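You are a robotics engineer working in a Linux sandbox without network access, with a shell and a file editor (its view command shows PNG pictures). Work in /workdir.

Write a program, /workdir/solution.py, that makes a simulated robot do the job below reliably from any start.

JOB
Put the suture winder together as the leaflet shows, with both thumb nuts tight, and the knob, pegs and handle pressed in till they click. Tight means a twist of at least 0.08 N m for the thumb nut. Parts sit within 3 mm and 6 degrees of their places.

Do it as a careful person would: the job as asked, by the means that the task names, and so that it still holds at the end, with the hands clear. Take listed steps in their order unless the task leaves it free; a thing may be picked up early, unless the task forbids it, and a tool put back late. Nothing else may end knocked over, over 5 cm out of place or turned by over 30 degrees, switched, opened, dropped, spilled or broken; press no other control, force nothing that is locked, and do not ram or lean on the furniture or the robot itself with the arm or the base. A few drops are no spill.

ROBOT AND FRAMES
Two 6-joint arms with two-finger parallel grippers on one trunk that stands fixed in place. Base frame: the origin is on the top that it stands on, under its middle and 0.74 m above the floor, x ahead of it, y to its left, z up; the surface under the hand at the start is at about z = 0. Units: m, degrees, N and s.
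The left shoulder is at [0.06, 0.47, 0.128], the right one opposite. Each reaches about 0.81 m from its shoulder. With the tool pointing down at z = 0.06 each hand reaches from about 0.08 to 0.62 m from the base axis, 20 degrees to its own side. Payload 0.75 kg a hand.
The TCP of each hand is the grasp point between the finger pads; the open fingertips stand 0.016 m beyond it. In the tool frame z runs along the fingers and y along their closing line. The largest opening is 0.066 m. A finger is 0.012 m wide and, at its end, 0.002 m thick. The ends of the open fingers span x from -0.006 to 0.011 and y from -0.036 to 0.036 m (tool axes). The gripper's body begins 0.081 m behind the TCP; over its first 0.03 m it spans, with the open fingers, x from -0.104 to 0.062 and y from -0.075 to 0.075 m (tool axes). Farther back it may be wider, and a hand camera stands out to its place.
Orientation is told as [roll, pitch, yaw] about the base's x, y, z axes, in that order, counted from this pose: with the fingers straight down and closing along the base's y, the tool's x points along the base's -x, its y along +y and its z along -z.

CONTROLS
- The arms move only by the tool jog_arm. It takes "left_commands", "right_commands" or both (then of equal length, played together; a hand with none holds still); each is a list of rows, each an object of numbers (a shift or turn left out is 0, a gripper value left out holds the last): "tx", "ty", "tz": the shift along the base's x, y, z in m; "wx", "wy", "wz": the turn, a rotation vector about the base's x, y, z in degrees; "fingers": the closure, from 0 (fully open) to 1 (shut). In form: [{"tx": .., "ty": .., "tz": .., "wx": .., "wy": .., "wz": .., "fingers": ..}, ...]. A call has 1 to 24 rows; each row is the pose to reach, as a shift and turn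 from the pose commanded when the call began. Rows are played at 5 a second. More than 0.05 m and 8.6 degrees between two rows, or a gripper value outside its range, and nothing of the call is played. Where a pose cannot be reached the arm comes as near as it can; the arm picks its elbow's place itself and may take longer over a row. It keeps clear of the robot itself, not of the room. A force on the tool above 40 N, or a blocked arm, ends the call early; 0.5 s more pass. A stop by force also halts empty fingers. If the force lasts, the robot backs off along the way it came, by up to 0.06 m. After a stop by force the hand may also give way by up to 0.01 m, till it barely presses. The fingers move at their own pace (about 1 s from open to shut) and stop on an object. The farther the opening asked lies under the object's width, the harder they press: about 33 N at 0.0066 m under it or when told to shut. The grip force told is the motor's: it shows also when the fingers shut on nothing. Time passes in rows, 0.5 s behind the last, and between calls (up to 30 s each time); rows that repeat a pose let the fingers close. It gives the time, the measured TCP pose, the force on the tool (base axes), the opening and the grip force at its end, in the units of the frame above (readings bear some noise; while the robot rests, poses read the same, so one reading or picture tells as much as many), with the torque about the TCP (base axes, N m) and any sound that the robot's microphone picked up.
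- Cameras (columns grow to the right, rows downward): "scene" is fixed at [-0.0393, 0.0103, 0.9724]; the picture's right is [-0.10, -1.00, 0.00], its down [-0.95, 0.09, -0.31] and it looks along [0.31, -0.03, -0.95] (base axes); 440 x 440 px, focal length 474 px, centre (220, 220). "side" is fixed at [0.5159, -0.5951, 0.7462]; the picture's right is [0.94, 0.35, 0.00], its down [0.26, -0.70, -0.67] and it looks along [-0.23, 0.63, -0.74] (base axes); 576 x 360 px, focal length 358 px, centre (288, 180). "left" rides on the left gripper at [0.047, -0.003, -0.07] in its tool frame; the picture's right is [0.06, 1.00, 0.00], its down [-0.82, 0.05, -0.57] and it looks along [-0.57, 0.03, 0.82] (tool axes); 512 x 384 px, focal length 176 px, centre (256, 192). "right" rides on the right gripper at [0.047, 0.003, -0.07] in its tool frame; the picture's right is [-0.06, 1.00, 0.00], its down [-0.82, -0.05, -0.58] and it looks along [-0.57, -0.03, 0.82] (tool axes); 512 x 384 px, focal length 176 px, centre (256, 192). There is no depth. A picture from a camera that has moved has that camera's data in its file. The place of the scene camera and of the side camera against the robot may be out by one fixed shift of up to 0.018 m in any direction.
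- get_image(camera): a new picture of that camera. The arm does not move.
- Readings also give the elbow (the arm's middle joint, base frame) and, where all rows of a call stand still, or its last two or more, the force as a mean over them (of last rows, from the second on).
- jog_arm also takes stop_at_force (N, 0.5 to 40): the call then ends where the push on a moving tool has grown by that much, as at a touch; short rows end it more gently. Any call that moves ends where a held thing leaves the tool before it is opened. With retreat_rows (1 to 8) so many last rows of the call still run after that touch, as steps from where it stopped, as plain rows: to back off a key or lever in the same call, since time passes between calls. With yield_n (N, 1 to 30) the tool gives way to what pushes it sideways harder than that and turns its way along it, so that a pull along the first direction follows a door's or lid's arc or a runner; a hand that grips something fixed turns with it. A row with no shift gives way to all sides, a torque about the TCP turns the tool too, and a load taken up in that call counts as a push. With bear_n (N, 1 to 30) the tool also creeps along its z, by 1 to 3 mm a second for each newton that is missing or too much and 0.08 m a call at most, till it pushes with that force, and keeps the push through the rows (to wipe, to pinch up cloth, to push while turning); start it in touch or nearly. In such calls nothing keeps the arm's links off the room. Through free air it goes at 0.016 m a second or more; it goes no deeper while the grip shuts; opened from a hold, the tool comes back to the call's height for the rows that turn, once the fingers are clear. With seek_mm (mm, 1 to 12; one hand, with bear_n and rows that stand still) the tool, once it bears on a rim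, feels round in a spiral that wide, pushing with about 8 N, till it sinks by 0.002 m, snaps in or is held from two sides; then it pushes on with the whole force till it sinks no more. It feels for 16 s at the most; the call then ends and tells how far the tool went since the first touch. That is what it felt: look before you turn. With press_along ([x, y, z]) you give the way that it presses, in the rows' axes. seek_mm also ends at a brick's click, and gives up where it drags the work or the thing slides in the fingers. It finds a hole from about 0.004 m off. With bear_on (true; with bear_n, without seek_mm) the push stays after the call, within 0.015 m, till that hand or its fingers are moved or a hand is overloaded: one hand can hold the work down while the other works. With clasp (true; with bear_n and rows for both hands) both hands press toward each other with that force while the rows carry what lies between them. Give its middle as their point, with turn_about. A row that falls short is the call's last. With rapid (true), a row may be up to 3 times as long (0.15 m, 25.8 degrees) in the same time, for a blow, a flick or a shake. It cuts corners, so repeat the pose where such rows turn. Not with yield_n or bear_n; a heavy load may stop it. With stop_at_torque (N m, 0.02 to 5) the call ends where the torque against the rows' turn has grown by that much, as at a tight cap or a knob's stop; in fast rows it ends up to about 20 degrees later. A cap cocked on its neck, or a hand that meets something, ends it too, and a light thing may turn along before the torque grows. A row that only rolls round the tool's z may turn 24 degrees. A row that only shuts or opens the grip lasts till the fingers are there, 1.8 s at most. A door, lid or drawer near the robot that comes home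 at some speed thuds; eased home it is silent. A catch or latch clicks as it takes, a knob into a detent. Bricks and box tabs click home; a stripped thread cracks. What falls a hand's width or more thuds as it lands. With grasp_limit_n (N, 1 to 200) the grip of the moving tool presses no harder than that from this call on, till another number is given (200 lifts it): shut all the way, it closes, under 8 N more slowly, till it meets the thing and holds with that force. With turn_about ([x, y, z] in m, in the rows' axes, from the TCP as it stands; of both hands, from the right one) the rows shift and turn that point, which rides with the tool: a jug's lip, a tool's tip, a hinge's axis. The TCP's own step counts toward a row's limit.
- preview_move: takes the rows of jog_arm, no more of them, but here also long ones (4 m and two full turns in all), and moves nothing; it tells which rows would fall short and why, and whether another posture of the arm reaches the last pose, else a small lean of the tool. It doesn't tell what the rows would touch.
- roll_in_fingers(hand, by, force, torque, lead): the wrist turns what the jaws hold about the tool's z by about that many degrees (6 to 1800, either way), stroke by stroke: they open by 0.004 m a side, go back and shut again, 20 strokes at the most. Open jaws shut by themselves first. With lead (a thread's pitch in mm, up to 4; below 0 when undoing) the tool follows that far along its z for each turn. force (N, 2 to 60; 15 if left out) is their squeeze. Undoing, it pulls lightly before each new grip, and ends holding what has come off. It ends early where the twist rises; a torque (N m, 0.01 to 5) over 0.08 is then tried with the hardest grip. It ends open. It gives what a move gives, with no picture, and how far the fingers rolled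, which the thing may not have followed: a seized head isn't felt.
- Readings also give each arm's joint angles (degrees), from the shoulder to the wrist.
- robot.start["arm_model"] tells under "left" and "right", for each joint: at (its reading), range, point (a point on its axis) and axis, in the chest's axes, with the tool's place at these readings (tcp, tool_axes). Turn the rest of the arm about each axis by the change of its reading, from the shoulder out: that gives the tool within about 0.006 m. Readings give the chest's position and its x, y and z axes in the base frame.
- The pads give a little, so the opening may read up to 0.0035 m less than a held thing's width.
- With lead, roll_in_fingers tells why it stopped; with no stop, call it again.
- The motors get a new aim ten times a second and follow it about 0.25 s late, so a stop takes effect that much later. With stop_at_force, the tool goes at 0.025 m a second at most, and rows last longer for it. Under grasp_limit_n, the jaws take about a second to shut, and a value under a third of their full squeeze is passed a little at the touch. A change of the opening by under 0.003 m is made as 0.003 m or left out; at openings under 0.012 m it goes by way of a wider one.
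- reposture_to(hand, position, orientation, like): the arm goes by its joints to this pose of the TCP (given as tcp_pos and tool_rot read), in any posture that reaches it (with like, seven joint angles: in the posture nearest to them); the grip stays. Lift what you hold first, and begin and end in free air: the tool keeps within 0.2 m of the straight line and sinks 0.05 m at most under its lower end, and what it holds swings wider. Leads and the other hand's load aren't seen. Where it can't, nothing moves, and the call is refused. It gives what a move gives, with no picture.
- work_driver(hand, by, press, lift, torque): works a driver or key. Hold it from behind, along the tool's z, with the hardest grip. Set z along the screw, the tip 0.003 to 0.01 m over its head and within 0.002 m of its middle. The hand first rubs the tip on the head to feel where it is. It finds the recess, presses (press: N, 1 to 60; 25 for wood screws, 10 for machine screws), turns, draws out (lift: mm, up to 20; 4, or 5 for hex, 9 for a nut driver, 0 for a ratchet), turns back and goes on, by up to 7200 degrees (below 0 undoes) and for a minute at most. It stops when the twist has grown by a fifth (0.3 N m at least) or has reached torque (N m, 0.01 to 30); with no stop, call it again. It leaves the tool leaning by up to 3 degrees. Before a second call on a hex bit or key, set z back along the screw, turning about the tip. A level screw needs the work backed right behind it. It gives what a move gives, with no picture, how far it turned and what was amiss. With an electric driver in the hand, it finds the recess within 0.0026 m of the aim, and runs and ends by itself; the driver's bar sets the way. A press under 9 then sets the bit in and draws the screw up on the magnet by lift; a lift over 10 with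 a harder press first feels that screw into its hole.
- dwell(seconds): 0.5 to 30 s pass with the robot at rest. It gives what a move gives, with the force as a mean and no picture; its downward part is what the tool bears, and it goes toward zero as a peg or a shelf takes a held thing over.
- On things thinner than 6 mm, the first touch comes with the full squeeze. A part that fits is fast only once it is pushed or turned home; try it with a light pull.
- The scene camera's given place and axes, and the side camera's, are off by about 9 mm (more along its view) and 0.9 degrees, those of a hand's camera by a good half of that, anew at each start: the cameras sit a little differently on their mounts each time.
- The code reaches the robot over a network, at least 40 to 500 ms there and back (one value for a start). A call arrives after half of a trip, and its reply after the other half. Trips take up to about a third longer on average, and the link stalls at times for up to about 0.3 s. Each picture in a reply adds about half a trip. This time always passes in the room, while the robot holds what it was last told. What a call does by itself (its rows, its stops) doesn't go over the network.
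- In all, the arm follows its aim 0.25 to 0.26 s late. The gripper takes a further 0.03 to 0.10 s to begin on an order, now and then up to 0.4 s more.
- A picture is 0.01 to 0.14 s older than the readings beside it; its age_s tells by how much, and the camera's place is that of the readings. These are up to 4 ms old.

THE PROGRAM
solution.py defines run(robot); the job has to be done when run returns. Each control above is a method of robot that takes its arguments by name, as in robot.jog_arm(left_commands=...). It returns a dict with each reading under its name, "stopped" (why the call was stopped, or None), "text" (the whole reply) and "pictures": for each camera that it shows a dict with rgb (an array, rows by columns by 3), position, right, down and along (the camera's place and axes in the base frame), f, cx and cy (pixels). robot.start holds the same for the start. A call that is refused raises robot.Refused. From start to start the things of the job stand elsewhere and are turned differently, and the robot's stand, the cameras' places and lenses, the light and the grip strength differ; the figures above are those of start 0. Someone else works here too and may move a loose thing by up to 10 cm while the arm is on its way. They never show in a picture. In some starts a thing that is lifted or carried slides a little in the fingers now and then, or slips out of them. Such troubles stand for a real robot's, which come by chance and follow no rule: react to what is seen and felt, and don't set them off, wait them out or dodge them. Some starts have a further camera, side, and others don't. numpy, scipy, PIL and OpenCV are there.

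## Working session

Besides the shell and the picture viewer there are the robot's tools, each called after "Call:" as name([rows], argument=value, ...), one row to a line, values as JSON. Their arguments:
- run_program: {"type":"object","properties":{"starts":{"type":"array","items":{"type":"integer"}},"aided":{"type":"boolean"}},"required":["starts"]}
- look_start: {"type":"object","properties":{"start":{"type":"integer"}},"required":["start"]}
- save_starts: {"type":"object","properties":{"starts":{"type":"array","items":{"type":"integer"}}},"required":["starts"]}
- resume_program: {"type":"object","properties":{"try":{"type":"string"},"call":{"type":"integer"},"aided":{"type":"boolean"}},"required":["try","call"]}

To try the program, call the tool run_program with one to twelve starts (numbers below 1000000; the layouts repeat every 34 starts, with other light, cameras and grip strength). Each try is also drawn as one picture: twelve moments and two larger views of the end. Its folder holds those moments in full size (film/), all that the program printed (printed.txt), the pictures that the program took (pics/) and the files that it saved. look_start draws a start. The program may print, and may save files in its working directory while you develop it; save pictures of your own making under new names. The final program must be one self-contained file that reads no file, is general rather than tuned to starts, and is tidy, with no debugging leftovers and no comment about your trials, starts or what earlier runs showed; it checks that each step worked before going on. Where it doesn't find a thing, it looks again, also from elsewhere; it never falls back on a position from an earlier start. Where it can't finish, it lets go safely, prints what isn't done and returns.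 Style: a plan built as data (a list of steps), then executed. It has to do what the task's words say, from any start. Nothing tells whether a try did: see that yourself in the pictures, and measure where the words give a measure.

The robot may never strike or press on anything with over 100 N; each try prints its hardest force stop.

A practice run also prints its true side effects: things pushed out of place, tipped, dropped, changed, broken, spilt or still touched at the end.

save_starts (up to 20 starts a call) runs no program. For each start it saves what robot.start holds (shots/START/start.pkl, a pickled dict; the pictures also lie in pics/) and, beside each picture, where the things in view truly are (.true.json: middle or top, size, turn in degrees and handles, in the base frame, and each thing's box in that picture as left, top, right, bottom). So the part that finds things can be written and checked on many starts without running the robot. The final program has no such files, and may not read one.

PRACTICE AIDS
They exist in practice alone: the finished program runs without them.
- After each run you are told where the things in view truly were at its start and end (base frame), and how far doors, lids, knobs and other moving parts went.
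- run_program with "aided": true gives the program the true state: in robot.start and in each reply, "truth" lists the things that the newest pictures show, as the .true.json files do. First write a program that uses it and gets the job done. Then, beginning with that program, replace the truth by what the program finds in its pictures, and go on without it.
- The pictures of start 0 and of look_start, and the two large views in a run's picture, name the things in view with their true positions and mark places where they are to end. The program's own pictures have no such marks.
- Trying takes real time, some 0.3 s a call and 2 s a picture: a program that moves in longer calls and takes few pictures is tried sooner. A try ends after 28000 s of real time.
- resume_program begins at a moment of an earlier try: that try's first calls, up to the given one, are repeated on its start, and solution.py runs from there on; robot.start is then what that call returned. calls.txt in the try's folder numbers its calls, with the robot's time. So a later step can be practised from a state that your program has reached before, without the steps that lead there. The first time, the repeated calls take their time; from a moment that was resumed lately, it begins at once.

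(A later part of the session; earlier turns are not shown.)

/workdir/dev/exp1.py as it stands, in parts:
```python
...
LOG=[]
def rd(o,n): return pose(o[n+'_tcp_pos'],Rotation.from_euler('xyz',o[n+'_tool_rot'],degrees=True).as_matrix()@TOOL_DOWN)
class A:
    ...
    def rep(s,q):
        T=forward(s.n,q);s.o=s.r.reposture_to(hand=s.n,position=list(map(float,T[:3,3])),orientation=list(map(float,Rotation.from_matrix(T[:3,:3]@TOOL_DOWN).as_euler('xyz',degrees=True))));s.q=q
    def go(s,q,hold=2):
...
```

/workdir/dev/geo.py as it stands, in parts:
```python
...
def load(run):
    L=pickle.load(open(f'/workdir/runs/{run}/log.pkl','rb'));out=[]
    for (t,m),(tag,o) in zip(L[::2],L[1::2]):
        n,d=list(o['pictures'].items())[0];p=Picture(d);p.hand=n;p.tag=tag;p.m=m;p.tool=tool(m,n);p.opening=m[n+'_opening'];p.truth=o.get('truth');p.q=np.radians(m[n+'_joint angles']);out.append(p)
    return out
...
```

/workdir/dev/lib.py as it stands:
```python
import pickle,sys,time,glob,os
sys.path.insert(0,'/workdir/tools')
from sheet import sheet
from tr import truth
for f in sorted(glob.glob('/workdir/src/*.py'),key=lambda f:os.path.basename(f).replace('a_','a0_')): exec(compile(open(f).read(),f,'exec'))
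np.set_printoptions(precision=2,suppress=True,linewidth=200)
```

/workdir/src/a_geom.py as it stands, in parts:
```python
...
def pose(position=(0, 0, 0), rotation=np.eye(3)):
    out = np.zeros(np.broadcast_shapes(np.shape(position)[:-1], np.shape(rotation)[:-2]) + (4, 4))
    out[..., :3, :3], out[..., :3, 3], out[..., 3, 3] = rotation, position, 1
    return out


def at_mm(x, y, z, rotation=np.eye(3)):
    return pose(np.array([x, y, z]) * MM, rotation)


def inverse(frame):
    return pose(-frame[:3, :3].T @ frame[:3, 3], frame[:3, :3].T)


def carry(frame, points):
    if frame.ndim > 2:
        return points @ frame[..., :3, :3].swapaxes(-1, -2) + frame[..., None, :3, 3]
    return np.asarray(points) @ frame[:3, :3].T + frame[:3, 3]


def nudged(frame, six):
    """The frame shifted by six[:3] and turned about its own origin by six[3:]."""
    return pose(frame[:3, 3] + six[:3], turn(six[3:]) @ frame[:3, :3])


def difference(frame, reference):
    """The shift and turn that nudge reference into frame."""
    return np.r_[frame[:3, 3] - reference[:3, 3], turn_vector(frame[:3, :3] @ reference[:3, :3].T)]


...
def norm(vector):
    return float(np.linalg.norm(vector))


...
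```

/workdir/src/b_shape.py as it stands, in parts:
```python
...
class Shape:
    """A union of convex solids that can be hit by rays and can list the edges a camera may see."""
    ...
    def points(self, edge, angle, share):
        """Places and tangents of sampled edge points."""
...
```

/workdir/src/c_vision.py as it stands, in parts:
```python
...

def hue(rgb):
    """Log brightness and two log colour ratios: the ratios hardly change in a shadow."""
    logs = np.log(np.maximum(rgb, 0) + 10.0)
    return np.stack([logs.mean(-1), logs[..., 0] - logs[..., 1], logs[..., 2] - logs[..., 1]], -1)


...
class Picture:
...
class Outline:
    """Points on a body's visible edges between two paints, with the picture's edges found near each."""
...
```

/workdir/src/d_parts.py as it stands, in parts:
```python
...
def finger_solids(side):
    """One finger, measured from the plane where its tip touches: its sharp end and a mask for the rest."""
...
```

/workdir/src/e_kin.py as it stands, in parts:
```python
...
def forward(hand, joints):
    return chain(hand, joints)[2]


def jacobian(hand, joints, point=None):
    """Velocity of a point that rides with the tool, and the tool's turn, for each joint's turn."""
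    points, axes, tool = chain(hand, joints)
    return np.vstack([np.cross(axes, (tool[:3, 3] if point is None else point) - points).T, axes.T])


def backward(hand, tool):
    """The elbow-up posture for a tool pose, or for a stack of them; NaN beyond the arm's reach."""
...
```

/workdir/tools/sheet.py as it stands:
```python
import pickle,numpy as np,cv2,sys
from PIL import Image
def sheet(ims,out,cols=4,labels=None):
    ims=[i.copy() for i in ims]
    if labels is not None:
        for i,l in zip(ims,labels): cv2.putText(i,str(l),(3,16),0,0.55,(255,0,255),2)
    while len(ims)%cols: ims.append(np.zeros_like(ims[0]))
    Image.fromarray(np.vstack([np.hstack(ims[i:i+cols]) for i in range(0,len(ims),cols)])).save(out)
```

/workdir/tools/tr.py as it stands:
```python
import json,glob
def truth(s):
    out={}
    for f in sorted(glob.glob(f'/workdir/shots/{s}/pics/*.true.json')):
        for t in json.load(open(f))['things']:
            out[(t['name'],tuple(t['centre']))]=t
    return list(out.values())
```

Call:
run_program(starts=[24,17], aided=true)

```text
start 24: the program ran to its end; ended at 932 s after 461 calls; force stops 0; side effects: none; picture: runs/009_start24/film.png
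truly, at the start (base frame, m): winder base middle [0.322, 0.03, 0.04], turned -95.0 degrees; yellow line reel middle [0.404, 0.354, 0.055], turned -36.0 degrees; reel axle middle [0.31, 0.355, 0.022], turned -156.0 degrees; guide roller middle [0.187, 0.091, 0.01], turned 10.0 degrees; winding wheel middle [0.43, -0.292, 0.014], turned -98.0 degrees; crank wheel middle [0.09, -0.287, 0.014], turned -100.0 degrees; axle knob middle [0.33, 0.284, 0.022], turned -165.0 degrees; thumb nut middle [0.447, -0.019, 0.006], turned -122.0 degrees; thumb nut middle [0.124, 0.024, 0.006], turned 56.0 degrees; winding peg middle [0.283, -0.241, 0.038], turned -90.0 degrees; winding peg middle [0.282, -0.286, 0.038], turned -90.0 degrees; crank handle middle [0.251, -0.182, 0.008], turned 10.0 degrees; peg block middle [0.282, -0.286, 0.009], turned -90.0 degrees; leaflet middle [0.582, 0.035, 0.133], turned -90.0 degrees; spool rest middle [0.365, 0.344, 0.017], turned -75.0 degrees
truly, at the end (base frame, m): winder base middle [0.322, 0.03, 0.04], turned -95.0 degrees; yellow line reel middle [0.404, 0.354, 0.055], turned -36.0 degrees; reel axle middle [0.31, 0.355, 0.022], turned -156.0 degrees; guide roller middle [0.187, 0.091, 0.01], turned 10.0 degrees; winding wheel middle [0.43, -0.292, 0.014], turned -98.0 degrees; crank wheel middle [0.09, -0.287, 0.014], turned -100.0 degrees; axle knob middle [0.33, 0.284, 0.022], turned -165.0 degrees; thumb nut middle [0.447, -0.019, 0.006], turned -122.0 degrees; thumb nut middle [0.124, 0.024, 0.006], turned 56.0 degrees; winding peg middle [0.283, -0.241, 0.038], turned -90.0 degrees; winding peg middle [0.282, -0.286, 0.038], turned -90.0 degrees; crank handle middle [0.251, -0.182, 0.008], turned 10.0 degrees; spool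 rest middle [0.365, 0.344, 0.017], turned -75.0 degrees; peg block middle [0.282, -0.286, 0.009], turned -90.0 degrees

start 17: the program ran to its end; ended at 896 s after 456 calls; force stops 0; side effects: none; picture: runs/009_start17/film.png
truly, at the start (base frame, m): winder base middle [0.263, -0.04, 0.04], turned 7.0 degrees; yellow line reel middle [0.367, 0.22, 0.055], turned -47.0 degrees; reel axle middle [0.275, 0.239, 0.022], turned -167.0 degrees; guide roller middle [0.446, -0.038, 0.01], turned 171.0 degrees; winding wheel middle [0.391, -0.205, 0.014], turned -166.0 degrees; crank wheel middle [0.077, -0.253, 0.014], turned 20.0 degrees; axle knob middle [0.282, 0.165, 0.022], turned -176.0 degrees; thumb nut middle [0.341, -0.293, 0.006], turned -90.0 degrees; thumb nut middle [0.198, -0.234, 0.006], turned -140.0 degrees; winding peg middle [0.262, -0.263, 0.038], turned -93.0 degrees; winding peg middle [0.26, -0.308, 0.038], turned -93.0 degrees; crank handle middle [0.537, -0.283, 0.008], turned -37.0 degrees; peg block middle [0.26, -0.308, 0.009], turned -93.0 degrees; spool rest middle [0.327, 0.217, 0.017], turned -86.0 degrees; leaflet middle [0.582, -0.015, 0.133], turned -90.0 degrees
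truly, at the end (base frame, m): winder base middle [0.263, -0.04, 0.04], turned 7.0 degrees; yellow line reel middle [0.367, 0.22, 0.055], turned -47.0 degrees; reel axle middle [0.275, 0.239, 0.022], turned -167.0 degrees; guide roller middle [0.446, -0.038, 0.01], turned 171.0 degrees; winding wheel middle [0.391, -0.205, 0.014], turned -166.0 degrees; crank wheel middle [0.077, -0.253, 0.014], turned 20.0 degrees; axle knob middle [0.282, 0.165, 0.022], turned -176.0 degrees; thumb nut middle [0.341, -0.293, 0.006], turned -90.0 degrees; thumb nut middle [0.198, -0.234, 0.006], turned -140.0 degrees; winding peg middle [0.262, -0.263, 0.038], turned -93.0 degrees; winding peg middle [0.26, -0.308, 0.038], turned -93.0 degrees; crank handle middle [0.537, -0.283, 0.008], turned -37.0 degrees; peg block middle [0.26, -0.308, 0.009], turned -93.0 degrees; spool rest middle [0.327, 0.217, 0.017], turned -86.0 degrees
```

```bash
cd /workdir; cat > tmp/fr.py <<'E'
exec(open('dev/exp1.py').read())
import matplotlib
E
python -c "import matplotlib" 2>&1; cat > tools/plot.py <<'E'
import numpy as np,cv2
COL=[(0,0,0),(255,0,0),(0,140,0),(0,0,255),(200,120,0),(160,0,160),(0,160,160)]
def plot(series,w=320,h=220,title='',lines=False):
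    im=np.full((h,w,3),255,np.uint8)
    X=np.concatenate([np.asarray(s[0],float) for s in series]);Y=np.concatenate([np.asarray(s[1],float) for s in series])
    x0,x1,y0,y1=X.min(),X.max()+1e-9,Y.min(),Y.max()+1e-9
    P=lambda x,y:(int(10+(x-x0)/(x1-x0)*(w-20)),int(h-16-(y-y0)/(y1-y0)*(h-34)))
    cv2.line(im,P(x0,0),P(x1,0),(200,200,200));cv2.line(im,P(0,y0),P(0,y1),(200,200,200))
    for k,s in enumerate(series):
        pts=[P(x,y) for x,y in zip(s[0],s[1])]
        for p in pts: cv2.circle(im,p,2,COL[k%7],-1)
        if lines: cv2.polylines(im,[np.array(pts)],False,COL[k%7])
    cv2.putText(im,'%s y %.2f..%.2f'%(title,y0,y1),(4,12),0,.42,(0,0,0));cv2.putText(im,'x %.2f..%.2f'%(x0,x1),(4,h-3),0,.42,(0,0,0))
    return im
E
cat > tmp/fr.py <<'E'
exec(open('dev/exp1.py').read())
from plot import plot
S=[[[] for j in range(6)] for k in range(3)]
for run in('009_start24','009_start17'):
  st,L=pickle.load(open(f'runs/{run}/log.pkl','rb'))
  for n in SIDES:
    E=[l for l in L if l[0]=='fr' and l[1]==n]
    for E in (E[:49],E[49:]):
        qc=np.array([l[2] for l in E]);q=np.array([backward(n,rd(l[3],n)) for l in E])
        tau=np.array([jacobian(n,qq).T@np.r_[l[3][n+'_force'],l[3][n+'_ft_torque']] for qq,l in zip(q,E)])
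        e=(qc-q)/DEG
        print(run,n,'mean e',e.mean(0),'k',np.array([-np.polyfit(e[:,j]*DEG,tau[:,j],1)[0] for j in range(6)]).round(0),'t0',np.array([np.polyfit(e[:,j]*DEG,tau[:,j],1)[1] for j in range(6)]))
        for j in range(6):
            S[0][j].append((np.diff(q[:,j])/DEG,e[1:,j]-np.median(e[:,j])));S[1][j].append((e[:,j],tau[:,j]))
    E=[l for l in L if l[0]=='pic' and l[1]==n]
    qc=np.array([l[2] for l in E]);q=np.array([backward(n,rd(l[3],n)) for l in E]);e=(qc-q)/DEG
    for j in range(6): S[2][j].append((np.diff(q[:,j])/DEG,e[1:,j]))
sheet([plot(S[k][j],title='%s q%d'%(['e vs dq','tau vs e','big e vs dq'][k],j)) for k in range(3) for j in range(6)],'tmp/a.png',6)
E
python tmp/fr.py
```

```text
Traceback (most recent call last):
  File "<string>", line 1, in <module>
    import matplotlib
ModuleNotFoundError: No module named 'matplotlib'
009_start24 left mean e [ 0.05 -1.12 -0.4   0.   -0.06  0.07] k [ 62.   2. 352.  17. -51.   3.] t0 [ 0.06  0.42 -1.88  0.02  0.26  0.  ]
009_start24 left mean e [ 0.05 -1.58 -0.11 -0.09 -0.25  0.1 ] k [ 85.   8.  48.  -9. 154.   4.] t0 [ 0.12  0.01 -0.12  0.03 -0.8   0.01]
009_start24 right mean e [ 0.05 -1.31 -0.33 -0.04 -0.03 -0.02] k [ 83.  28. 150.  14.  93.   2.] t0 [ 0.01 -0.32 -0.97 -0.04 -0.33  0.  ]
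009_start24 right mean e [ 0.07 -1.81 -0.19 -0.05 -0.25  0.05] k [21.  7. 82.  9. 95.  5.] t0 [-0.02  0.34 -0.06 -0.02 -0.46  0.01]
009_start17 left mean e [ 0.09 -1.1  -0.48 -0.01  0.04  0.06] k [  38.   -4.  259.   16. -129.    3.] t0 [ 0.02  0.67 -1.51 -0.    0.09  0.01]
009_start17 left mean e [ 0.02 -1.85 -0.1  -0.07 -0.28  0.09] k [81. 42. 97.  9. 98.  3.] t0 [ 0.06 -1.21 -0.56  0.01 -0.98  0.  ]
009_start17 right mean e [ 0.   -1.06 -0.33 -0.02 -0.07 -0.03] k [ 44.  15. 246.  12.  97.   3.] t0 [ 0.03 -0.07 -1.25  0.01 -0.04  0.  ]
009_start17 right mean e [-0.01 -1.93 -0.19  0.01 -0.14 -0.01] k [ 56.  -9. -52.   4. 175.   2.] t0 [-0.05  0.5  -0.4   0.   -1.1  -0.  ]
```

View /workdir/tmp/a.png

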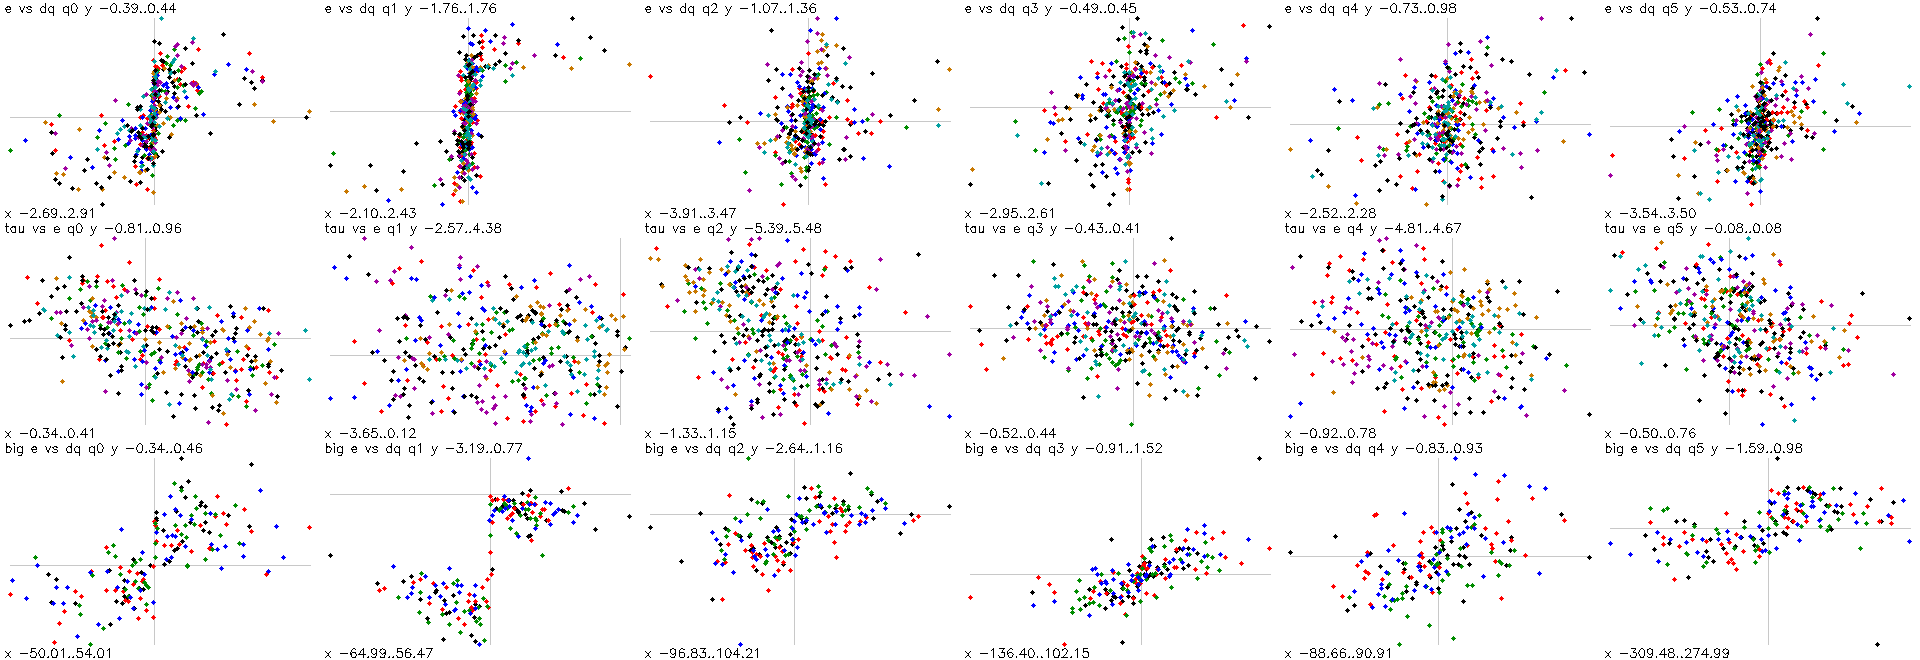

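```bash
cd /workdir; cat > tmp/fr.py <<'E'
exec(open('dev/exp1.py').read())
from plot import plot
st,L=pickle.load(open(f'runs/009_start24/log.pkl','rb'))
n='left';E=[l for l in L if l[0]=='fr' and l[1]==n][:49]
qc=np.array([l[2] for l in E]);q=np.array([backward(n,rd(l[3],n)) for l in E]);qj=np.array([l[3][n+'_joint angles'] for l in E])[:,[0,1,3,4,5,6]]*[-1,1,1,-1,1,-1]
t=np.array([l[3]['time'] for l in E]);x=np.arange(49)
sheet([plot([(x,(qc[:,j]-qc[0,j])/DEG),(x,(q[:,j]-qc[0,j])/DEG)],640,260,title='q%d'%j,lines=True) for j in range(6)],'tmp/a.png',3)
for i in range(1,34): print(i,'%.1f'%(t[i]-t[i-1]),'dcmd',(qc[i]-qc[i-1])/DEG,'dq',(q[i]-q[i-1])/DEG,'e',difference(forward(n,qc[i]),rd(E[i][3],n))/[MM,MM,MM,DEG,DEG,DEG])
E
python tmp/fr.py
```

```text
1 2.1 dcmd [ 0.05  0.12  0.05 -0.2   0.14  0.07] dq [-0.01  0.03 -0.08 -0.05 -0.03 -0.01] e [-0.11 -1.54  4.5  -0.65 -0.27 -0.11]
2 2.0 dcmd [ 0.23  0.13  0.11  0.03  0.21 -0.3 ] dq [-0.    0.19 -0.1  -0.03  0.05 -0.1 ] e [ 0.83  0.67  3.79 -0.35 -0.15  0.32]
3 2.0 dcmd [-0.1   0.06 -0.01 -0.03 -0.15 -0.02] dq [ 0.01  0.01  0.02 -0.   -0.03 -0.19] e [ 0.35 -0.34  3.54 -0.45 -0.18  0.04]
4 1.0 dcmd [-0.35  1.52  1.19 -3.23 -2.29 -0.18] dq [-0.21  1.3   0.83 -2.95 -1.91 -0.  ] e [-1.24 -1.69  0.04 -0.42  0.17  0.12]
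5 2.0 dcmd [ 0.27  0.08  2.41 -0.99 -0.24  2.49] dq [ 0.01  0.3   2.59 -1.25 -0.43  2.14] e [ 1.19 -0.12  2.61 -0.49 -0.17  0.01]
6 1.4 dcmd [ 0.09 -0.27 -0.62  0.47  0.25 -0.39] dq [ 0.12  0.   -0.02  0.27  0.06 -0.09] e [ 2.39 -1.14  7.73 -0.93 -0.71  0.24]
7 2.0 dcmd [-0.05 -0.54 -0.35  0.43  0.22 -0.37] dq [ 0.16  0.04 -0.61  0.21  0.53 -0.19] e [ 1.41 -1.13 10.81 -1.32 -1.24  0.21]
8 2.1 dcmd [ 0.12 -0.06 -0.4   0.46  0.11  0.  ] dq [ 0.02 -0.02 -0.26  0.62 -0.05 -0.32] e [ 1.52 -0.97 11.95 -1.45 -1.12 -0.01]
9 2.0 dcmd [ 0.11 -0.11 -0.42  0.26  0.18 -0.09] dq [ 0.03 -0.03 -0.47  0.16  0.03 -0.01] e [ 1.87  0.26 12.33 -1.29 -1.13  0.14]
10 0.9 dcmd [-1.37  0.15 -0.76  0.56  1.07 -2.1 ] dq [-0.96 -0.03 -0.74  0.66  1.11 -2.11] e [-0.95 -1.81 11.11 -1.28 -0.97 -0.27]
11 2.1 dcmd [ 0.59 -0.23 -0.44  0.52  0.15  0.45] dq [ 0.29  0.01 -0.47  0.44  0.21  0.36] e [ 1.12 -0.31 12.79 -1.46 -1.19 -0.06]
12 1.9 dcmd [-1.74 -0.22 -0.61  1.1   0.27 -1.91] dq [-1.51 -0.01 -0.8   1.24  0.43 -1.57] e [-1.03 -1.08 13.46 -1.71 -1.13  0.06]
13 1.0 dcmd [ 1.27  0.75 -0.78  0.06  0.54  0.8 ] dq [ 0.72 -0.01 -0.46  0.3   0.18  0.2 ] e [ 2.28  0.15  9.33 -1.15 -0.51  0.02]
14 1.6 dcmd [ 0.39 -0.25 -0.25  1.32 -2.75 -0.01] dq [ 0.47  0.   -0.44  1.06 -2.07  0.21] e [ 3.32 -0.73 10.58 -1.62 -1.15  0.17]
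15 1.4 dcmd [-0.17 -0.06 -0.01  0.05  0.21  0.26] dq [ 0.04  0.   -0.08 -0.05 -0.01  0.04] e [ 1.65 -0.49 10.71 -1.37 -1.12 -0.25]
16 5.8 dcmd [0. 0. 0. 0. 0. 0.] dq [-0.04 -0.04 -0.13  0.2  -0.08  0.25] e [ 0.95 -0.09  9.71 -1.28 -0.81  0.04]
17 1.1 dcmd [ 0.52 -1.16 -1.73  2.02  0.07 -0.7 ] dq [ 0.39  0.12 -1.68  1.9   0.07 -0.42] e [ 1.19  2.34 20.31 -2.33 -1.63  0.45]
18 1.5 dcmd [-0.07  0.35  0.28 -0.28 -0.09  0.39] dq [ 0.03 -0.1   0.13 -0.15 -0.29 -0.06] e [-0.1   2.09 15.88 -1.7  -1.11 -0.09]
19 1.0 dcmd [ 0.12  0.2   0.01 -0.63  0.3   0.54] dq [ 0.08 -0.   -0.02 -0.67  0.28  0.5 ] e [ 0.33  2.19 14.08 -1.47 -1.01 -0.1 ]
20 2.0 dcmd [-1.49  0.66 -0.77 -0.8  -0.24  0.75] dq [-1.24 -0.04 -0.44 -0.71 -0.06  0.79] e [-0.28 -1.33 10.42 -1.38 -0.8  -0.32]
21 1.0 dcmd [ 0.27 -0.18 -0.03 -0.24 -0.18  0.04] dq [ 0.   -0.05  0.03 -0.11 -0.16  0.01] e [ 1.15 -0.52 11.87 -1.64 -0.81 -0.09]
22 2.1 dcmd [-1.18  1.65  0.25 -0.15  0.83 -0.48] dq [-0.84  0.56  0.07 -0.29  0.4  -0.36] e [-1.14 -1.17  1.97 -0.11 -0.01 -0.3 ]
23 1.0 dcmd [ 0.76  0.08 -1.1   0.93 -0.57 -1.19] dq [ 0.38  0.13 -0.57  0.74 -0.1  -0.81] e [ 3.75 -2.15  5.32 -0.93 -0.71  0.44]
24 2.0 dcmd [ 2.74 -1.35 -0.07  1.79 -1.22  0.39] dq [ 2.84  0.18 -0.78  1.72 -0.81  0.15] e [ 1.59  0.26 14.19 -1.86 -1.5   0.07]
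25 1.1 dcmd [-0.1   0.95  0.12 -1.1   0.59  1.  ] dq [-0.02  0.    0.03 -0.62 -0.06  0.59] e [-1.01 -0.02  5.72 -0.71 -0.17 -0.39]
26 1.4 dcmd [ 2.28  0.02 -0.32 -0.39  0.17  0.19] dq [ 2.03  0.03 -0.09 -0.79  0.51  0.54] e [ 2.87  0.38  7.18 -0.96 -0.86  0.2 ]
27 0.9 dcmd [-0.11 -2.23  1.42 -0.89 -1.17  0.8 ] dq [ 0.   -0.4   1.01 -0.43 -1.07  0.3 ] e [-1.26  1.76 19.81 -2.43 -1.41 -0.43]
28 2.1 dcmd [-0.23  0.02  0.14  0.32  0.49 -0.21] dq [-0.09 -0.12  0.1  -0.04  0.16  0.21] e [-1.82  2.73 18.31 -1.83 -1.37 -0.13]
29 1.4 dcmd [-0.18 -1.87  0.47 -0.69  1.78  1.13] dq [-0.16 -2.1   1.01 -0.62  1.32  1.06] e [-2.17  2.45 18.95 -1.76 -1.22 -0.22]
30 2.1 dcmd [-0.26 -0.06  0.39 -0.05  0.21 -0.29] dq [-0.2  -0.04  0.02 -0.07  0.8  -0.22] e [-1.95  1.53 17.13 -1.95 -1.37 -0.21]
31 2.0 dcmd [ 2.18 -1.09  0.63 -0.87  0.08 -1.62] dq [ 1.88 -0.99  0.7  -0.96  0.01 -1.43] e [-0.11  3.36 18.11 -1.93 -1.56  0.29]
32 5.8 dcmd [0. 0. 0. 0. 0. 0.] dq [ 0.01 -0.26  0.28  0.04 -0.16 -0.09] e [ 0.19  2.66 17.61 -1.84 -1.45  0.2 ]
33 2.2 dcmd [-0.85  0.18  0.32 -0.24  0.   -0.17] dq [-0.44 -0.08  0.36 -0.33 -0.07 -0.15] e [-1.83  0.68 15.78 -1.57 -1.33 -0.19]
```

View /workdir/tmp/a.png

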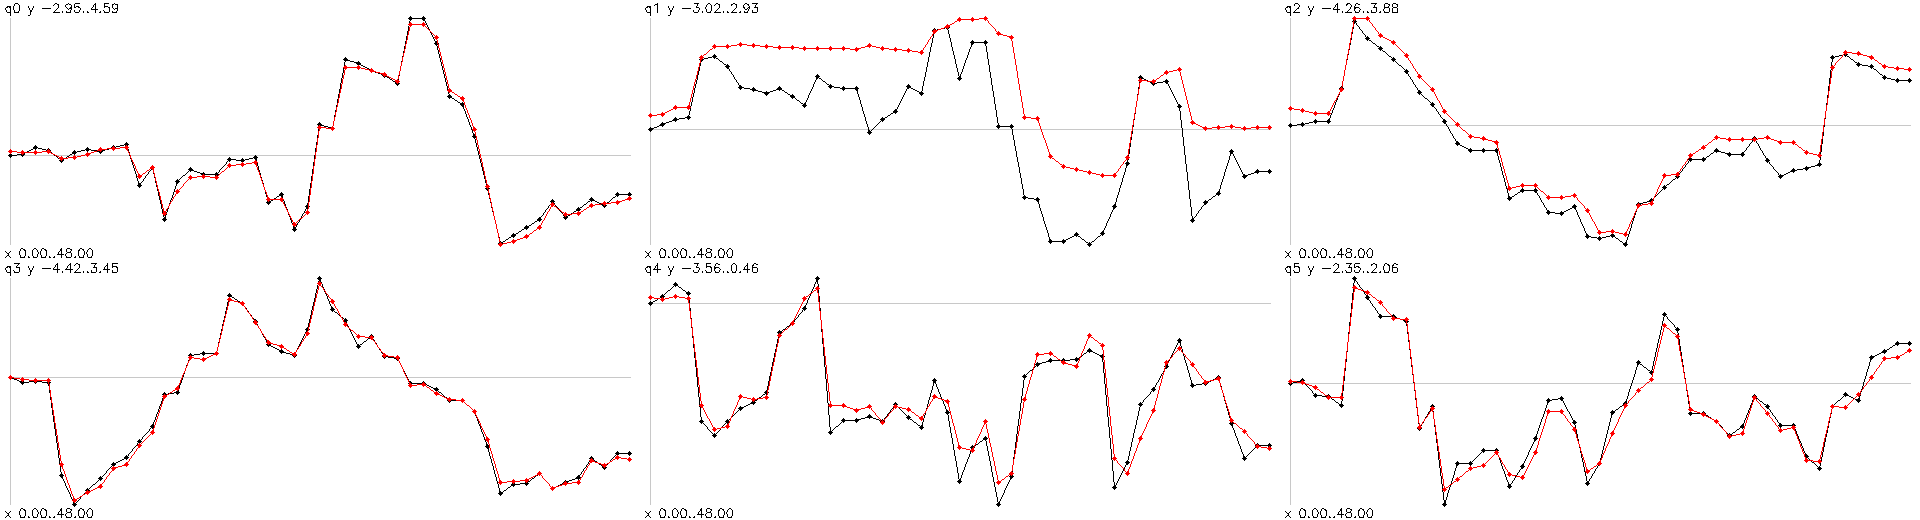

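```bash
cd /workdir; cat > tmp/fr.py <<'E'
exec(open('dev/exp1.py').read())
st,L=pickle.load(open(f'runs/009_start24/log.pkl','rb'))
n='left';E=[l for l in L if l[0]=='fr' and l[1]==n][:49]
for l in E[:16]: o=l[3];print(o['time'],o['right_tcp_pos'],o['right_tool_rot'],o['right_joint angles'],o['right_force'])
qc=np.array([l[2] for l in E]);q=np.array([backward(n,rd(l[3],n)) for l in E]);qj=np.array([l[3][n+'_joint angles'] for l in E])[:,[0,1,3,4,5,6]]*[-1,1,1,-1,1,-1]
print((q/DEG-qj).mean(0),(q/DEG-qj).std(0))
for l in E[13:18]+E[30:34]: o=l[3];print(o['time'],o['left_tcp_pos'],o['left_tool_rot'],o['left_joint angles'],o['left_force'])
for l in [l for l in L if l[0]=='pic'][:8]:
    p=Picture(l[4]['pictures'][l[1]]);print(difference(inverse(rd(l[3],l[1]))@p.told,inverse(rd(st,l[1]))@Picture(st['pictures'][l[1]]).told)/[MM,MM,MM,DEG,DEG,DEG],l[4]['pictures'][l[1]]['age_s'])
print(l[4].keys(),l[4]['text'][:300],l[4]['taken'])
E
python tmp/fr.py
```

```text
7.1 [0.334, -0.4294, 0.293] [-0.1, 1.3, 0.0] [8.4, -13.6, 0.0, 92.3, 0.1, 102.7, 8.4] [5.9, 1.4, 2.5]
9.2 [0.3337, -0.4294, 0.293] [-0.2, 1.3, 0.0] [8.4, -13.6, 0.0, 92.3, 0.0, 102.7, 8.4] [6.1, 0.1, 1.1]
11.2 [0.3335, -0.4295, 0.2931] [-0.2, 1.3, 0.0] [8.4, -13.7, 0.0, 92.3, 0.0, 102.7, 8.4] [4.9, 0.7, 1.5]
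13.2 [0.3332, -0.4294, 0.2932] [-0.2, 1.3, 0.0] [8.4, -13.7, 0.0, 92.3, 0.0, 102.7, 8.4] [4.2, 0.0, 1.5]
14.2 [0.3331, -0.4294, 0.2932] [-0.2, 1.3, 0.0] [8.4, -13.7, 0.0, 92.3, 0.0, 102.7, 8.4] [4.5, 0.2, 0.8]
16.2 [0.333, -0.4294, 0.2933] [-0.2, 1.3, 0.0] [8.4, -13.8, 0.0, 92.3, 0.0, 102.7, 8.4] [4.1, 0.1, 0.4]
17.6 [0.3329, -0.4294, 0.2934] [-0.2, 1.3, 0.0] [8.4, -13.8, 0.0, 92.4, 0.0, 102.8, 8.4] [4.4, 0.6, 1.2]
19.6 [0.3327, -0.4294, 0.2935] [-0.2, 1.2, 0.0] [8.4, -13.8, 0.0, 92.4, 0.0, 102.8, 8.4] [4.4, 0.6, 0.7]
21.7 [0.3325, -0.4294, 0.2936] [-0.2, 1.2, 0.0] [8.4, -13.8, 0.0, 92.4, 0.0, 102.8, 8.4] [3.3, 0.7, 0.6]
23.7 [0.3324, -0.4295, 0.2937] [-0.2, 1.2, 0.0] [8.4, -13.9, 0.0, 92.4, 0.0, 102.8, 8.4] [3.8, 0.7, 0.8]
24.6 [0.3324, -0.4295, 0.2937] [-0.2, 1.2, 0.0] [8.4, -13.9, 0.0, 92.4, 0.0, 102.8, 8.4] [2.6, 0.2, 0.1]
26.7 [0.3323, -0.4295, 0.2939] [-0.2, 1.2, 0.0] [8.4, -13.9, 0.0, 92.4, 0.0, 102.8, 8.4] [3.5, -0.1, 1.2]
28.6 [0.3322, -0.4295, 0.294] [-0.2, 1.2, 0.0] [8.4, -13.9, 0.0, 92.4, 0.0, 102.8, 8.4] [3.0, 0.2, 0.3]
29.6 [0.3321, -0.4295, 0.294] [-0.2, 1.2, 0.0] [8.4, -14.0, 0.0, 92.4, 0.0, 102.8, 8.4] [2.8, 0.7, 0.0]
31.2 [0.3321, -0.4295, 0.2941] [-0.2, 1.1, 0.0] [8.4, -14.0, 0.0, 92.4, 0.0, 102.8, 8.4] [1.9, -0.3, 0.7]
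32.6 [0.332, -0.4295, 0.2941] [-0.2, 1.1, 0.0] [8.4, -14.0, 0.0, 92.4, 0.0, 102.8, 8.4] [1.8, -0.1, 0.6]
[-0.01 -0.1   0.1   0.04 -0.02 -0.06] [0.04 0.04 0.05 0.04 0.06 0.04]
29.6 [0.2917, 0.0933, 0.1833] [1.9, 1.6, 0.7] [58.2, 18.4, 0.0, 73.8, 0.5, 90.3, 58.8] [-6.1, 7.5, -5.6]
31.2 [0.3026, 0.0897, 0.1854] [0.3, -0.6, 0.9] [57.8, 18.4, 0.0, 73.3, -0.6, 88.3, 58.6] [-6.0, 7.2, -3.4]
32.6 [0.3029, 0.0895, 0.1858] [0.2, -0.6, 0.9] [57.8, 18.4, 0.0, 73.2, -0.6, 88.3, 58.6] [-5.2, 6.0, -4.5]
38.4 [0.3036, 0.0891, 0.1868] [0.1, -0.9, 0.6] [57.7, 18.4, 0.0, 73.1, -0.8, 88.3, 58.3] [-0.8, 1.6, -1.9]
39.5 [0.3149, 0.0894, 0.195] [-0.2, -3.3, 1.4] [57.4, 18.4, 0.0, 71.5, -2.7, 88.2, 58.7] [2.6, -3.5, -2.6]
59.1 [0.3233, 0.1044, 0.2073] [-1.6, -1.9, 1.6] [54.5, 16.5, 0.0, 72.0, -0.6, 89.1, 56.0] [4.3, -5.2, -0.7]
61.1 [0.3302, 0.1142, 0.2113] [-2.4, -1.2, 4.9] [52.7, 15.5, 0.0, 72.7, 0.3, 89.1, 57.5] [9.5, -11.7, 4.7]
66.9 [0.3299, 0.1149, 0.2118] [-2.5, -1.3, 5.0] [52.6, 15.3, 0.0, 72.9, 0.3, 89.1, 57.5] [7.1, -8.1, 1.9]
69.1 [0.3256, 0.113, 0.2105] [-2.5, -0.9, 4.7] [53.1, 15.2, 0.0, 73.2, 0.6, 89.0, 57.7] [5.9, -5.0, 1.1]
[ 0.13 -0.22  0.22 -0.05  0.02 -0.08] 0.037
[ 0.11 -0.81  0.08 -0.06  0.04 -0.06] 0.037
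[ 1.7   0.91  0.17  0.08 -0.07 -0.02] 0.03
[ 0.19 -0.62 -0.22 -0.05 -0.   -0.05] 0.027
[-0.02  1.26  0.07 -0.01 -0.03 -0.06] 0.047
[ 0.22  1.14 -0.14  0.09 -0.   -0.05] 0.038
[ 0.55 -0.48  0.39 -0.1  -0.03 -0.05] 0.053
[-0.01  0.91 -0.51  0.07  0.01 -0.09] 0.035
dict_keys(['stopped', 'text', 'taken', 'truth', 'pictures']) taken 
```

```bash
cd /workdir; (cat dev/exp1.py; cat <<'E'
def run(robot):
    a=A(robot,'left');b=A(robot,'right');b.rep(backward('right',at_mm(330,-430,300,TOOL_DOWN)))
    q0=backward('left',at_mm(300,80,200,TOOL_DOWN));a.rep(q0)
    for j in range(6):
        st=(.3 if j==1 else .12)*DEG;d=np.zeros(6)
        for s in [1]*8+[-1]*16+[1]*8+[0]*3:
            d[j]+=s*st;a.go(q0+d,hold=1);LOG.append((j,a.q,a.o))
    for k in range(4):
        d=np.zeros(6);d[[1,2,4,0][k]]=3*DEG
        for dd in (d,0*d):
            a.go(q0+dd,hold=0);LOG.append((6,a.q,a.o))
            for i in range(4): LOG.append((6,a.q,robot.dwell(seconds=.5)))
    pickle.dump((robot.start,LOG),open('log.pkl','wb'))
E
) > solution.py
cat > tmp/fr.py <<'E'
exec(open('dev/exp1.py').read())
from plot import plot
st,L=pickle.load(open(sorted(glob.glob('runs/*/log.pkl'))[-1],'rb'));n='left';ims=[]
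for j in range(7):
    E=[l for l in L if l[0]==j]
    qc=np.array([l[1] for l in E]);q=np.array([backward(n,rd(l[2],n)) for l in E]);x=np.arange(len(E))
    if j<6: ims.append(plot([(x,(qc[:,j]-qc[-1,j])/DEG)]+[(x,(q[:,k]-(qc[-1,k] if k==j else q[0,k]))/DEG) for k in range(6)],480,300,title='q%d'%j,lines=True))
    else: ims.append(plot([(x,0*x)]+[(x,(q[:,k]-qc[:,k])/DEG) for k in range(6)],480,300,title='steps',lines=True))
sheet(ims,'tmp/a.png',4)
E
```

```text
(no output)
```

Call:
run_program(starts=[24], aided=true)

```text
start 24: the program ran to its end; ended at 310 s after 252 calls; force stops 0; side effects: none; picture: runs/010_start24/film.png
truly, at the start (base frame, m): winder base middle [0.322, 0.03, 0.04], turned -95.0 degrees; yellow line reel middle [0.404, 0.354, 0.055], turned -36.0 degrees; reel axle middle [0.31, 0.355, 0.022], turned -156.0 degrees; guide roller middle [0.187, 0.091, 0.01], turned 10.0 degrees; winding wheel middle [0.43, -0.292, 0.014], turned -98.0 degrees; crank wheel middle [0.09, -0.287, 0.014], turned -100.0 degrees; axle knob middle [0.33, 0.284, 0.022], turned -165.0 degrees; thumb nut middle [0.447, -0.019, 0.006], turned -122.0 degrees; thumb nut middle [0.124, 0.024, 0.006], turned 56.0 degrees; winding peg middle [0.283, -0.241, 0.038], turned -90.0 degrees; winding peg middle [0.282, -0.286, 0.038], turned -90.0 degrees; crank handle middle [0.251, -0.182, 0.008], turned 10.0 degrees; peg block middle [0.282, -0.286, 0.009], turned -90.0 degrees; leaflet middle [0.582, 0.035, 0.133], turned -90.0 degrees; spool rest middle [0.365, 0.344, 0.017], turned -75.0 degrees
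truly, at the end (base frame, m): winder base middle [0.322, 0.03, 0.04], turned -95.0 degrees; yellow line reel middle [0.404, 0.354, 0.055], turned -36.0 degrees; reel axle middle [0.31, 0.355, 0.022], turned -156.0 degrees; guide roller middle [0.187, 0.091, 0.01], turned 10.0 degrees; winding wheel middle [0.43, -0.292, 0.014], turned -98.0 degrees; crank wheel middle [0.09, -0.287, 0.014], turned -100.0 degrees; axle knob middle [0.33, 0.284, 0.022], turned -165.0 degrees; thumb nut middle [0.447, -0.019, 0.006], turned -122.0 degrees; thumb nut middle [0.124, 0.024, 0.006], turned 56.0 degrees; winding peg middle [0.283, -0.241, 0.038], turned -90.0 degrees; winding peg middle [0.282, -0.286, 0.038], turned -90.0 degrees; crank handle middle [0.251, -0.182, 0.008], turned 10.0 degrees; leaflet middle [0.582, 0.035, 0.133], turned -90.0 degrees; peg block middle [0.282, -0.286, 0.009], turned -90.0 degrees; spool rest middle [0.365, 0.344, 0.017], turned -75.0 degrees
```

```bash
cd /workdir; python tmp/fr.py
```

```text
(no output)
```

View /workdir/tmp/a.png

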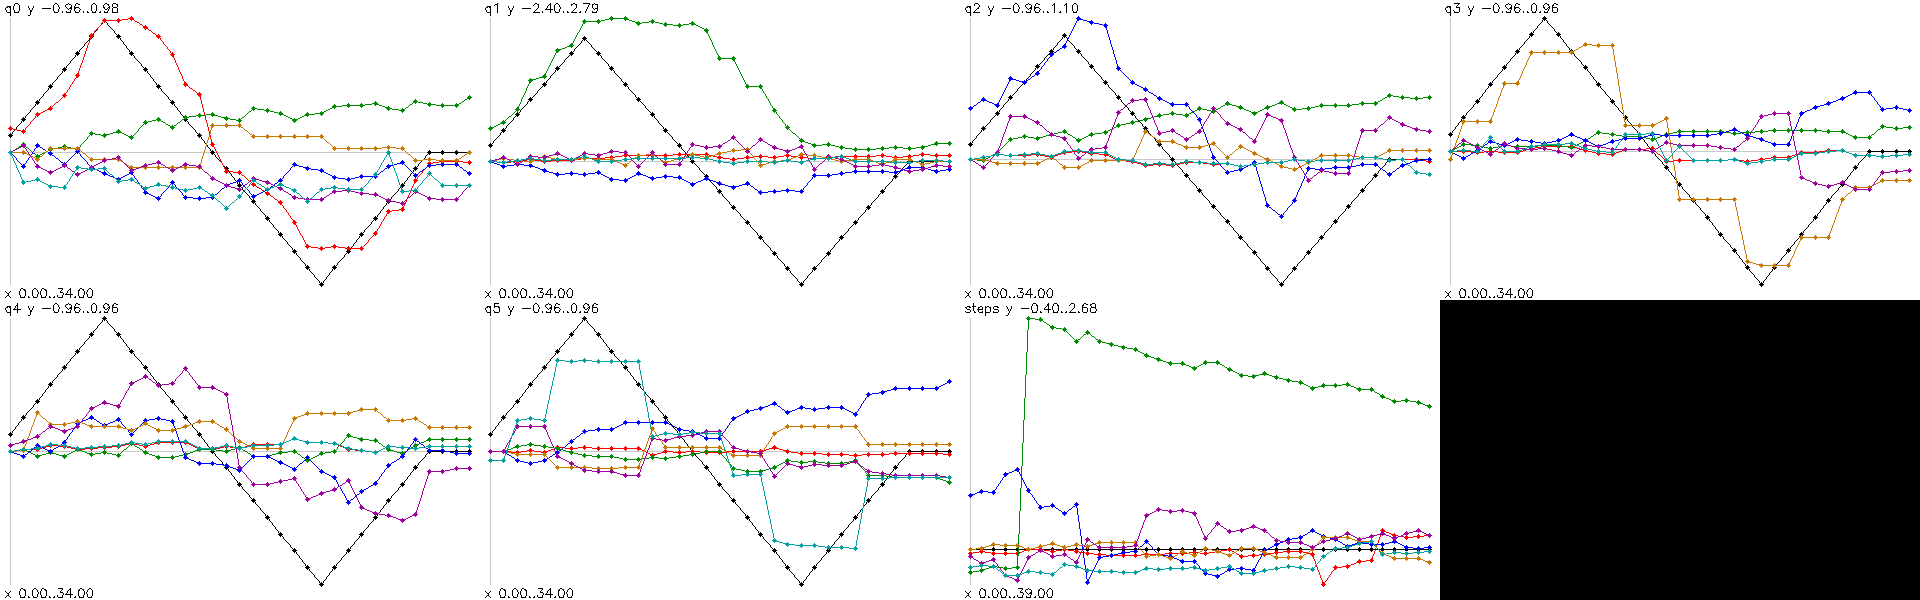

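```bash
cd /workdir
cat >> src/c_vision.py <<'E'

    def slopes(self, frame):
        """Change of each offset with a nudge of the frame."""
        seen = carry(frame, self.points)
        push = np.c_[self.normals, -(self.normals * seen[:, :2]).sum(1) / seen[:, 2]] * self.picture.f / seen[:, 2:]
        return np.c_[push, np.cross(seen - frame[:3, 3], push)]

    def weights(self):
        """Points on one edge share their error, so a long edge counts for less than its points."""
        return 1 / (1 + np.bincount(self.key[0])[self.key[0]] / 6) / EDGE_NOISE ** 2


@dataclass
class Fit:
    frame: np.ndarray
    information: np.ndarray
    pull: np.ndarray
    points: int
    share: float


def fit(picture, shape, expected, covariance, others):
    """The pose near the expected one (camera axes) at which the shape's outline lies on the picture's edges."""
    values, vectors = np.linalg.eigh(covariance)
    spread = vectors * np.sqrt(values.clip(1e-14))
    guesses = np.random.default_rng(0).normal(size=(200, 6)) * np.linspace(0, 1.6, 200)[:, None]
    depth = max(norm(carry(expected, shape.middle)) - 0.5 * shape.radius, 0.06)
    blur = (norm(spread[:3]) + norm(spread[3:]) * (shape.radius + norm(shape.middle))) * picture.f / depth
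    reach, step, frame = float(np.clip(1.5 * blur, 3, 30)), np.zeros(6), expected
    for attempt in range(6):
        outline = Outline(picture, shape, frame, others + [(shape, frame)], reach)
        if len(outline.points) < 8:
            return None
        slopes, weights = outline.slopes(frame) @ spread, outline.weights()

        def errors_at(steps):
            gaps = ((steps - step) @ slopes.T)[..., None] - outline.found
            return np.take_along_axis(gaps, abs(gaps).argmin(-1)[..., None], -1)[..., 0]

        def costs_at(steps, scale):
            return (weights * (1 - 1 / (1 + (errors_at(steps) / scale) ** 2))).sum(1) * 0.5 + (steps ** 2).sum(1)

        steps = guesses[np.argsort(costs_at(guesses, reach / 4))[:10]] if attempt == 0 else step[None]
        for scale in np.geomspace(max(reach / 3, 1), 0.6, 7):
            errors = errors_at(steps)
            trust = weights / (1 + (errors / scale) ** 2) ** 2
            normal = slopes.T @ (trust[..., None] * slopes) + np.eye(6)
            steps = steps - np.linalg.solve(normal, ((trust * errors) @ slopes + steps)[..., None])[..., 0]
        best = costs_at(steps, 0.7).argmin()
        errors, trust, moved = errors_at(steps)[best], trust[best], abs(slopes @ (steps[best] - step)).max()
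        step = steps[best]
        frame = nudged(expected, spread @ step)
        if reach <= 3 and moved < 1.5:
            break
        reach = float(np.clip(moved / 2, 3, max(3, reach * 0.7)))
    slopes = outline.slopes(frame)
    information = slopes.T @ (trust[:, None] * slopes)
    pull = information @ spread @ step - slopes.T @ (trust * errors)
    return Fit(frame, information, pull, len(errors), float((abs(errors) < 0.8).mean()))
E
sed -i 's|^def hue(rgb):|EDGE_NOISE = 0.3\n\n\ndef hue(rgb):|' src/c_vision.py
cat >> dev/lib.py <<'E'
U6=np.array([MM]*3+[DEG]*3)
def rd(o,n): return pose(o[n+'_tcp_pos'],Rotation.from_euler('xyz',o[n+'_tool_rot'],degrees=True).as_matrix()@TOOL_DOWN)
def draw(p,bodies,z=2,crop=None,which=None,reach=3):
    im=cv2.resize(p.rgb.astype(np.uint8),None,fx=z,fy=z,interpolation=cv2.INTER_CUBIC)
    for sh,T in (which or bodies):
        if sh is SHAPES['table']: continue
        o=Outline(p,sh,T,bodies,reach)
        if not len(o.points): continue
        for u,n,ee in zip(o.pixels,o.normals,o.errors(np.zeros(len(o.points)))):
            c=(0,255,0) if abs(ee)<0.7 else (255,160,0) if abs(ee)<100 else (255,0,255)
            P=lambda u:tuple((((u+.5)*z-.5)*16).astype(int))
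            if .7<abs(ee)<100: cv2.line(im,P(u),P(u-n*ee),c,1,cv2.LINE_AA,4)
            cv2.circle(im,P(u),14,c,-1,cv2.LINE_AA,4)
    if crop is not None: im=im[crop[1]*z:crop[3]*z,crop[0]*z:crop[2]*z]
    return np.ascontiguousarray(im)
E
cat > tmp/k1.py <<'E'
exec(open('dev/lib.py').read())
def pair(op): return Shape([(k,p,d+[0,s*op/2,0]) for s in(-1,1) for k,p,d in finger_solids(s)])
OUT={};ims=[]
for run in sys.argv[1:]:
  st,L=pickle.load(open(f'runs/{run}/log.pkl','rb'))
  t=[t for t in st['truth'] if t['name']=='winder base'][0];B=pose((*t['centre'][:2],0),rz(t['yaw']*DEG))
  for n in SIDES:
    C0=inverse(rd(st,n))@Picture(st['pictures'][n]).told
    E=[l for l in L if l[0]=='pic' and l[1]==n];P=[Picture(l[4]['pictures'][n]) for l in E]
    F=pair(E[0][3][n+'_opening']);fs=[fit(p,F,inverse(C0),np.diag(np.array([5,4,6,.4,.4,.4])*U6)**2,[]) for p in P[:12]]
    D=np.array([difference(inverse(f.frame),C0)/U6 for f in fs]);print(n,'mount',np.median(D,0),D.std(0),[round(f.share,1) for f in fs])
    C=nudged(C0,np.median(D,0)*U6);t0=time.time();R=[]
    for l,p in zip(E,P):
        tool=p.told@inverse(C0);cam=tool@C;X=inverse(cam)@B
        # prior: camera off by 5 mm, 2 deg
        o=X[:3,3];A=np.eye(6);A[:3,3:]=-np.array([[0,-o[2],o[1]],[o[2],0,-o[0]],[-o[1],o[0],0]])
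        f=fit(p,SHAPES['base'],X,A@np.diag(np.array([7,7,7,2,2,2])*U6)**2@A.T,[(F,inverse(C)),(SHAPES['table'],inverse(cam))])
        if f is None: continue
        R.append((backward(n,tool),l[2],f))
        if f.share<.6 and len(ims)<12: ims.append(draw(p,[(F,inverse(C)),(SHAPES['table'],inverse(cam)),(SHAPES['base'],f.frame)],1))
    print('time',(time.time()-t0)/len(E),np.array([f.share for _,_,f in R]))
    OUT[run,n]=(B,C,[(q,qc,f.frame,f.information,f.share) for q,qc,f in R])
pickle.dump(OUT,open('tmp/k1.pkl','wb'))
if ims: sheet(ims,'tmp/a.png',4)
print(len(ims))
E
python tmp/k1.py 009_start24 009_start17
```

```text
left mount [-0.49  1.2   1.02 -0.33 -0.14  0.02] [0.05 0.08 0.07 0.04 0.05 0.03] [1.0, 1.0, 1.0, 1.0, 1.0, 1.0, 1.0, 0.9, 1.0, 1.0, 1.0, 0.8]
time 0.08475602467854818 [0.84 0.96 0.79 0.81 0.65 0.75 0.82 0.92 0.82 0.73 0.86 0.93 0.83 0.85 0.88 0.81 0.78 0.84 0.8  0.76 0.87 0.79 0.81 0.79 0.81 0.87 0.9  0.76 0.79 0.72 0.77 0.83 0.78 0.8  0.8  0.81 0.84 0.81 0.89
 0.93 0.71 0.87 0.83 0.8  0.91]
right mount [-5.43  3.3   4.69 -0.18  0.35  0.28] [0.03 0.08 0.07 0.04 0.03 0.02] [1.0, 1.0, 1.0, 0.9, 1.0, 0.9, 1.0, 0.9, 1.0, 0.9, 1.0, 1.0]
time 0.06998305850558811 [0.83 0.86 0.83 0.73 0.83 0.78 0.82 0.74 0.9  0.81 0.77 0.91 0.68 0.86 0.79 0.89 0.91 0.78 0.82 0.78 0.79 0.75 0.82 0.91 0.85 0.89 0.82 0.84 0.81 0.87 0.79 0.77 0.83 0.89 0.86 0.82 0.97 0.87 0.77
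 0.84 0.82 0.85 0.9  0.89 0.88]
left mount [ 7.58  0.21 -8.17  0.15 -0.06 -0.31] [0.05 0.11 0.13 0.05 0.03 0.05] [0.9, 1.0, 1.0, 0.9, 1.0, 1.0, 1.0, 1.0, 0.9, 0.9, 1.0, 1.0]
time 0.07424621052212185 [0.72 0.91 0.88 0.75 0.81 0.74 0.87 0.79 0.84 0.88 0.84 0.84 0.92 0.81 0.8  0.75 0.88 0.85 0.79 0.86 0.82 0.73 0.81 0.75 0.83 0.9  0.86 0.83 0.89 0.79 0.85 0.85 0.83 0.78 0.86 0.89 0.8  0.79 0.92
 0.88 0.74 0.84 0.66 0.86 0.83]
right mount [-5.12  3.79  3.07 -0.1  -0.3  -0.03] [0.03 0.11 0.06 0.06 0.03 0.03] [1.0, 1.0, 0.9, 1.0, 1.0, 1.0, 1.0, 0.9, 1.0, 1.0, 1.0, 1.0]
time 0.0701217704349094 [0.79 0.81 0.86 0.82 0.83 0.86 0.82 0.84 0.85 0.77 0.85 0.86 0.87 0.85 0.76 0.84 0.82 0.91 0.81 0.83 0.81 0.82 0.8  0.88 0.66 0.88 0.75 0.88 0.83 0.91 0.87 0.84 0.83 0.87 0.83 0.78 0.86 0.77 0.85
 0.87 0.85 0.75 0.92 0.91 0.8 ]
0
```

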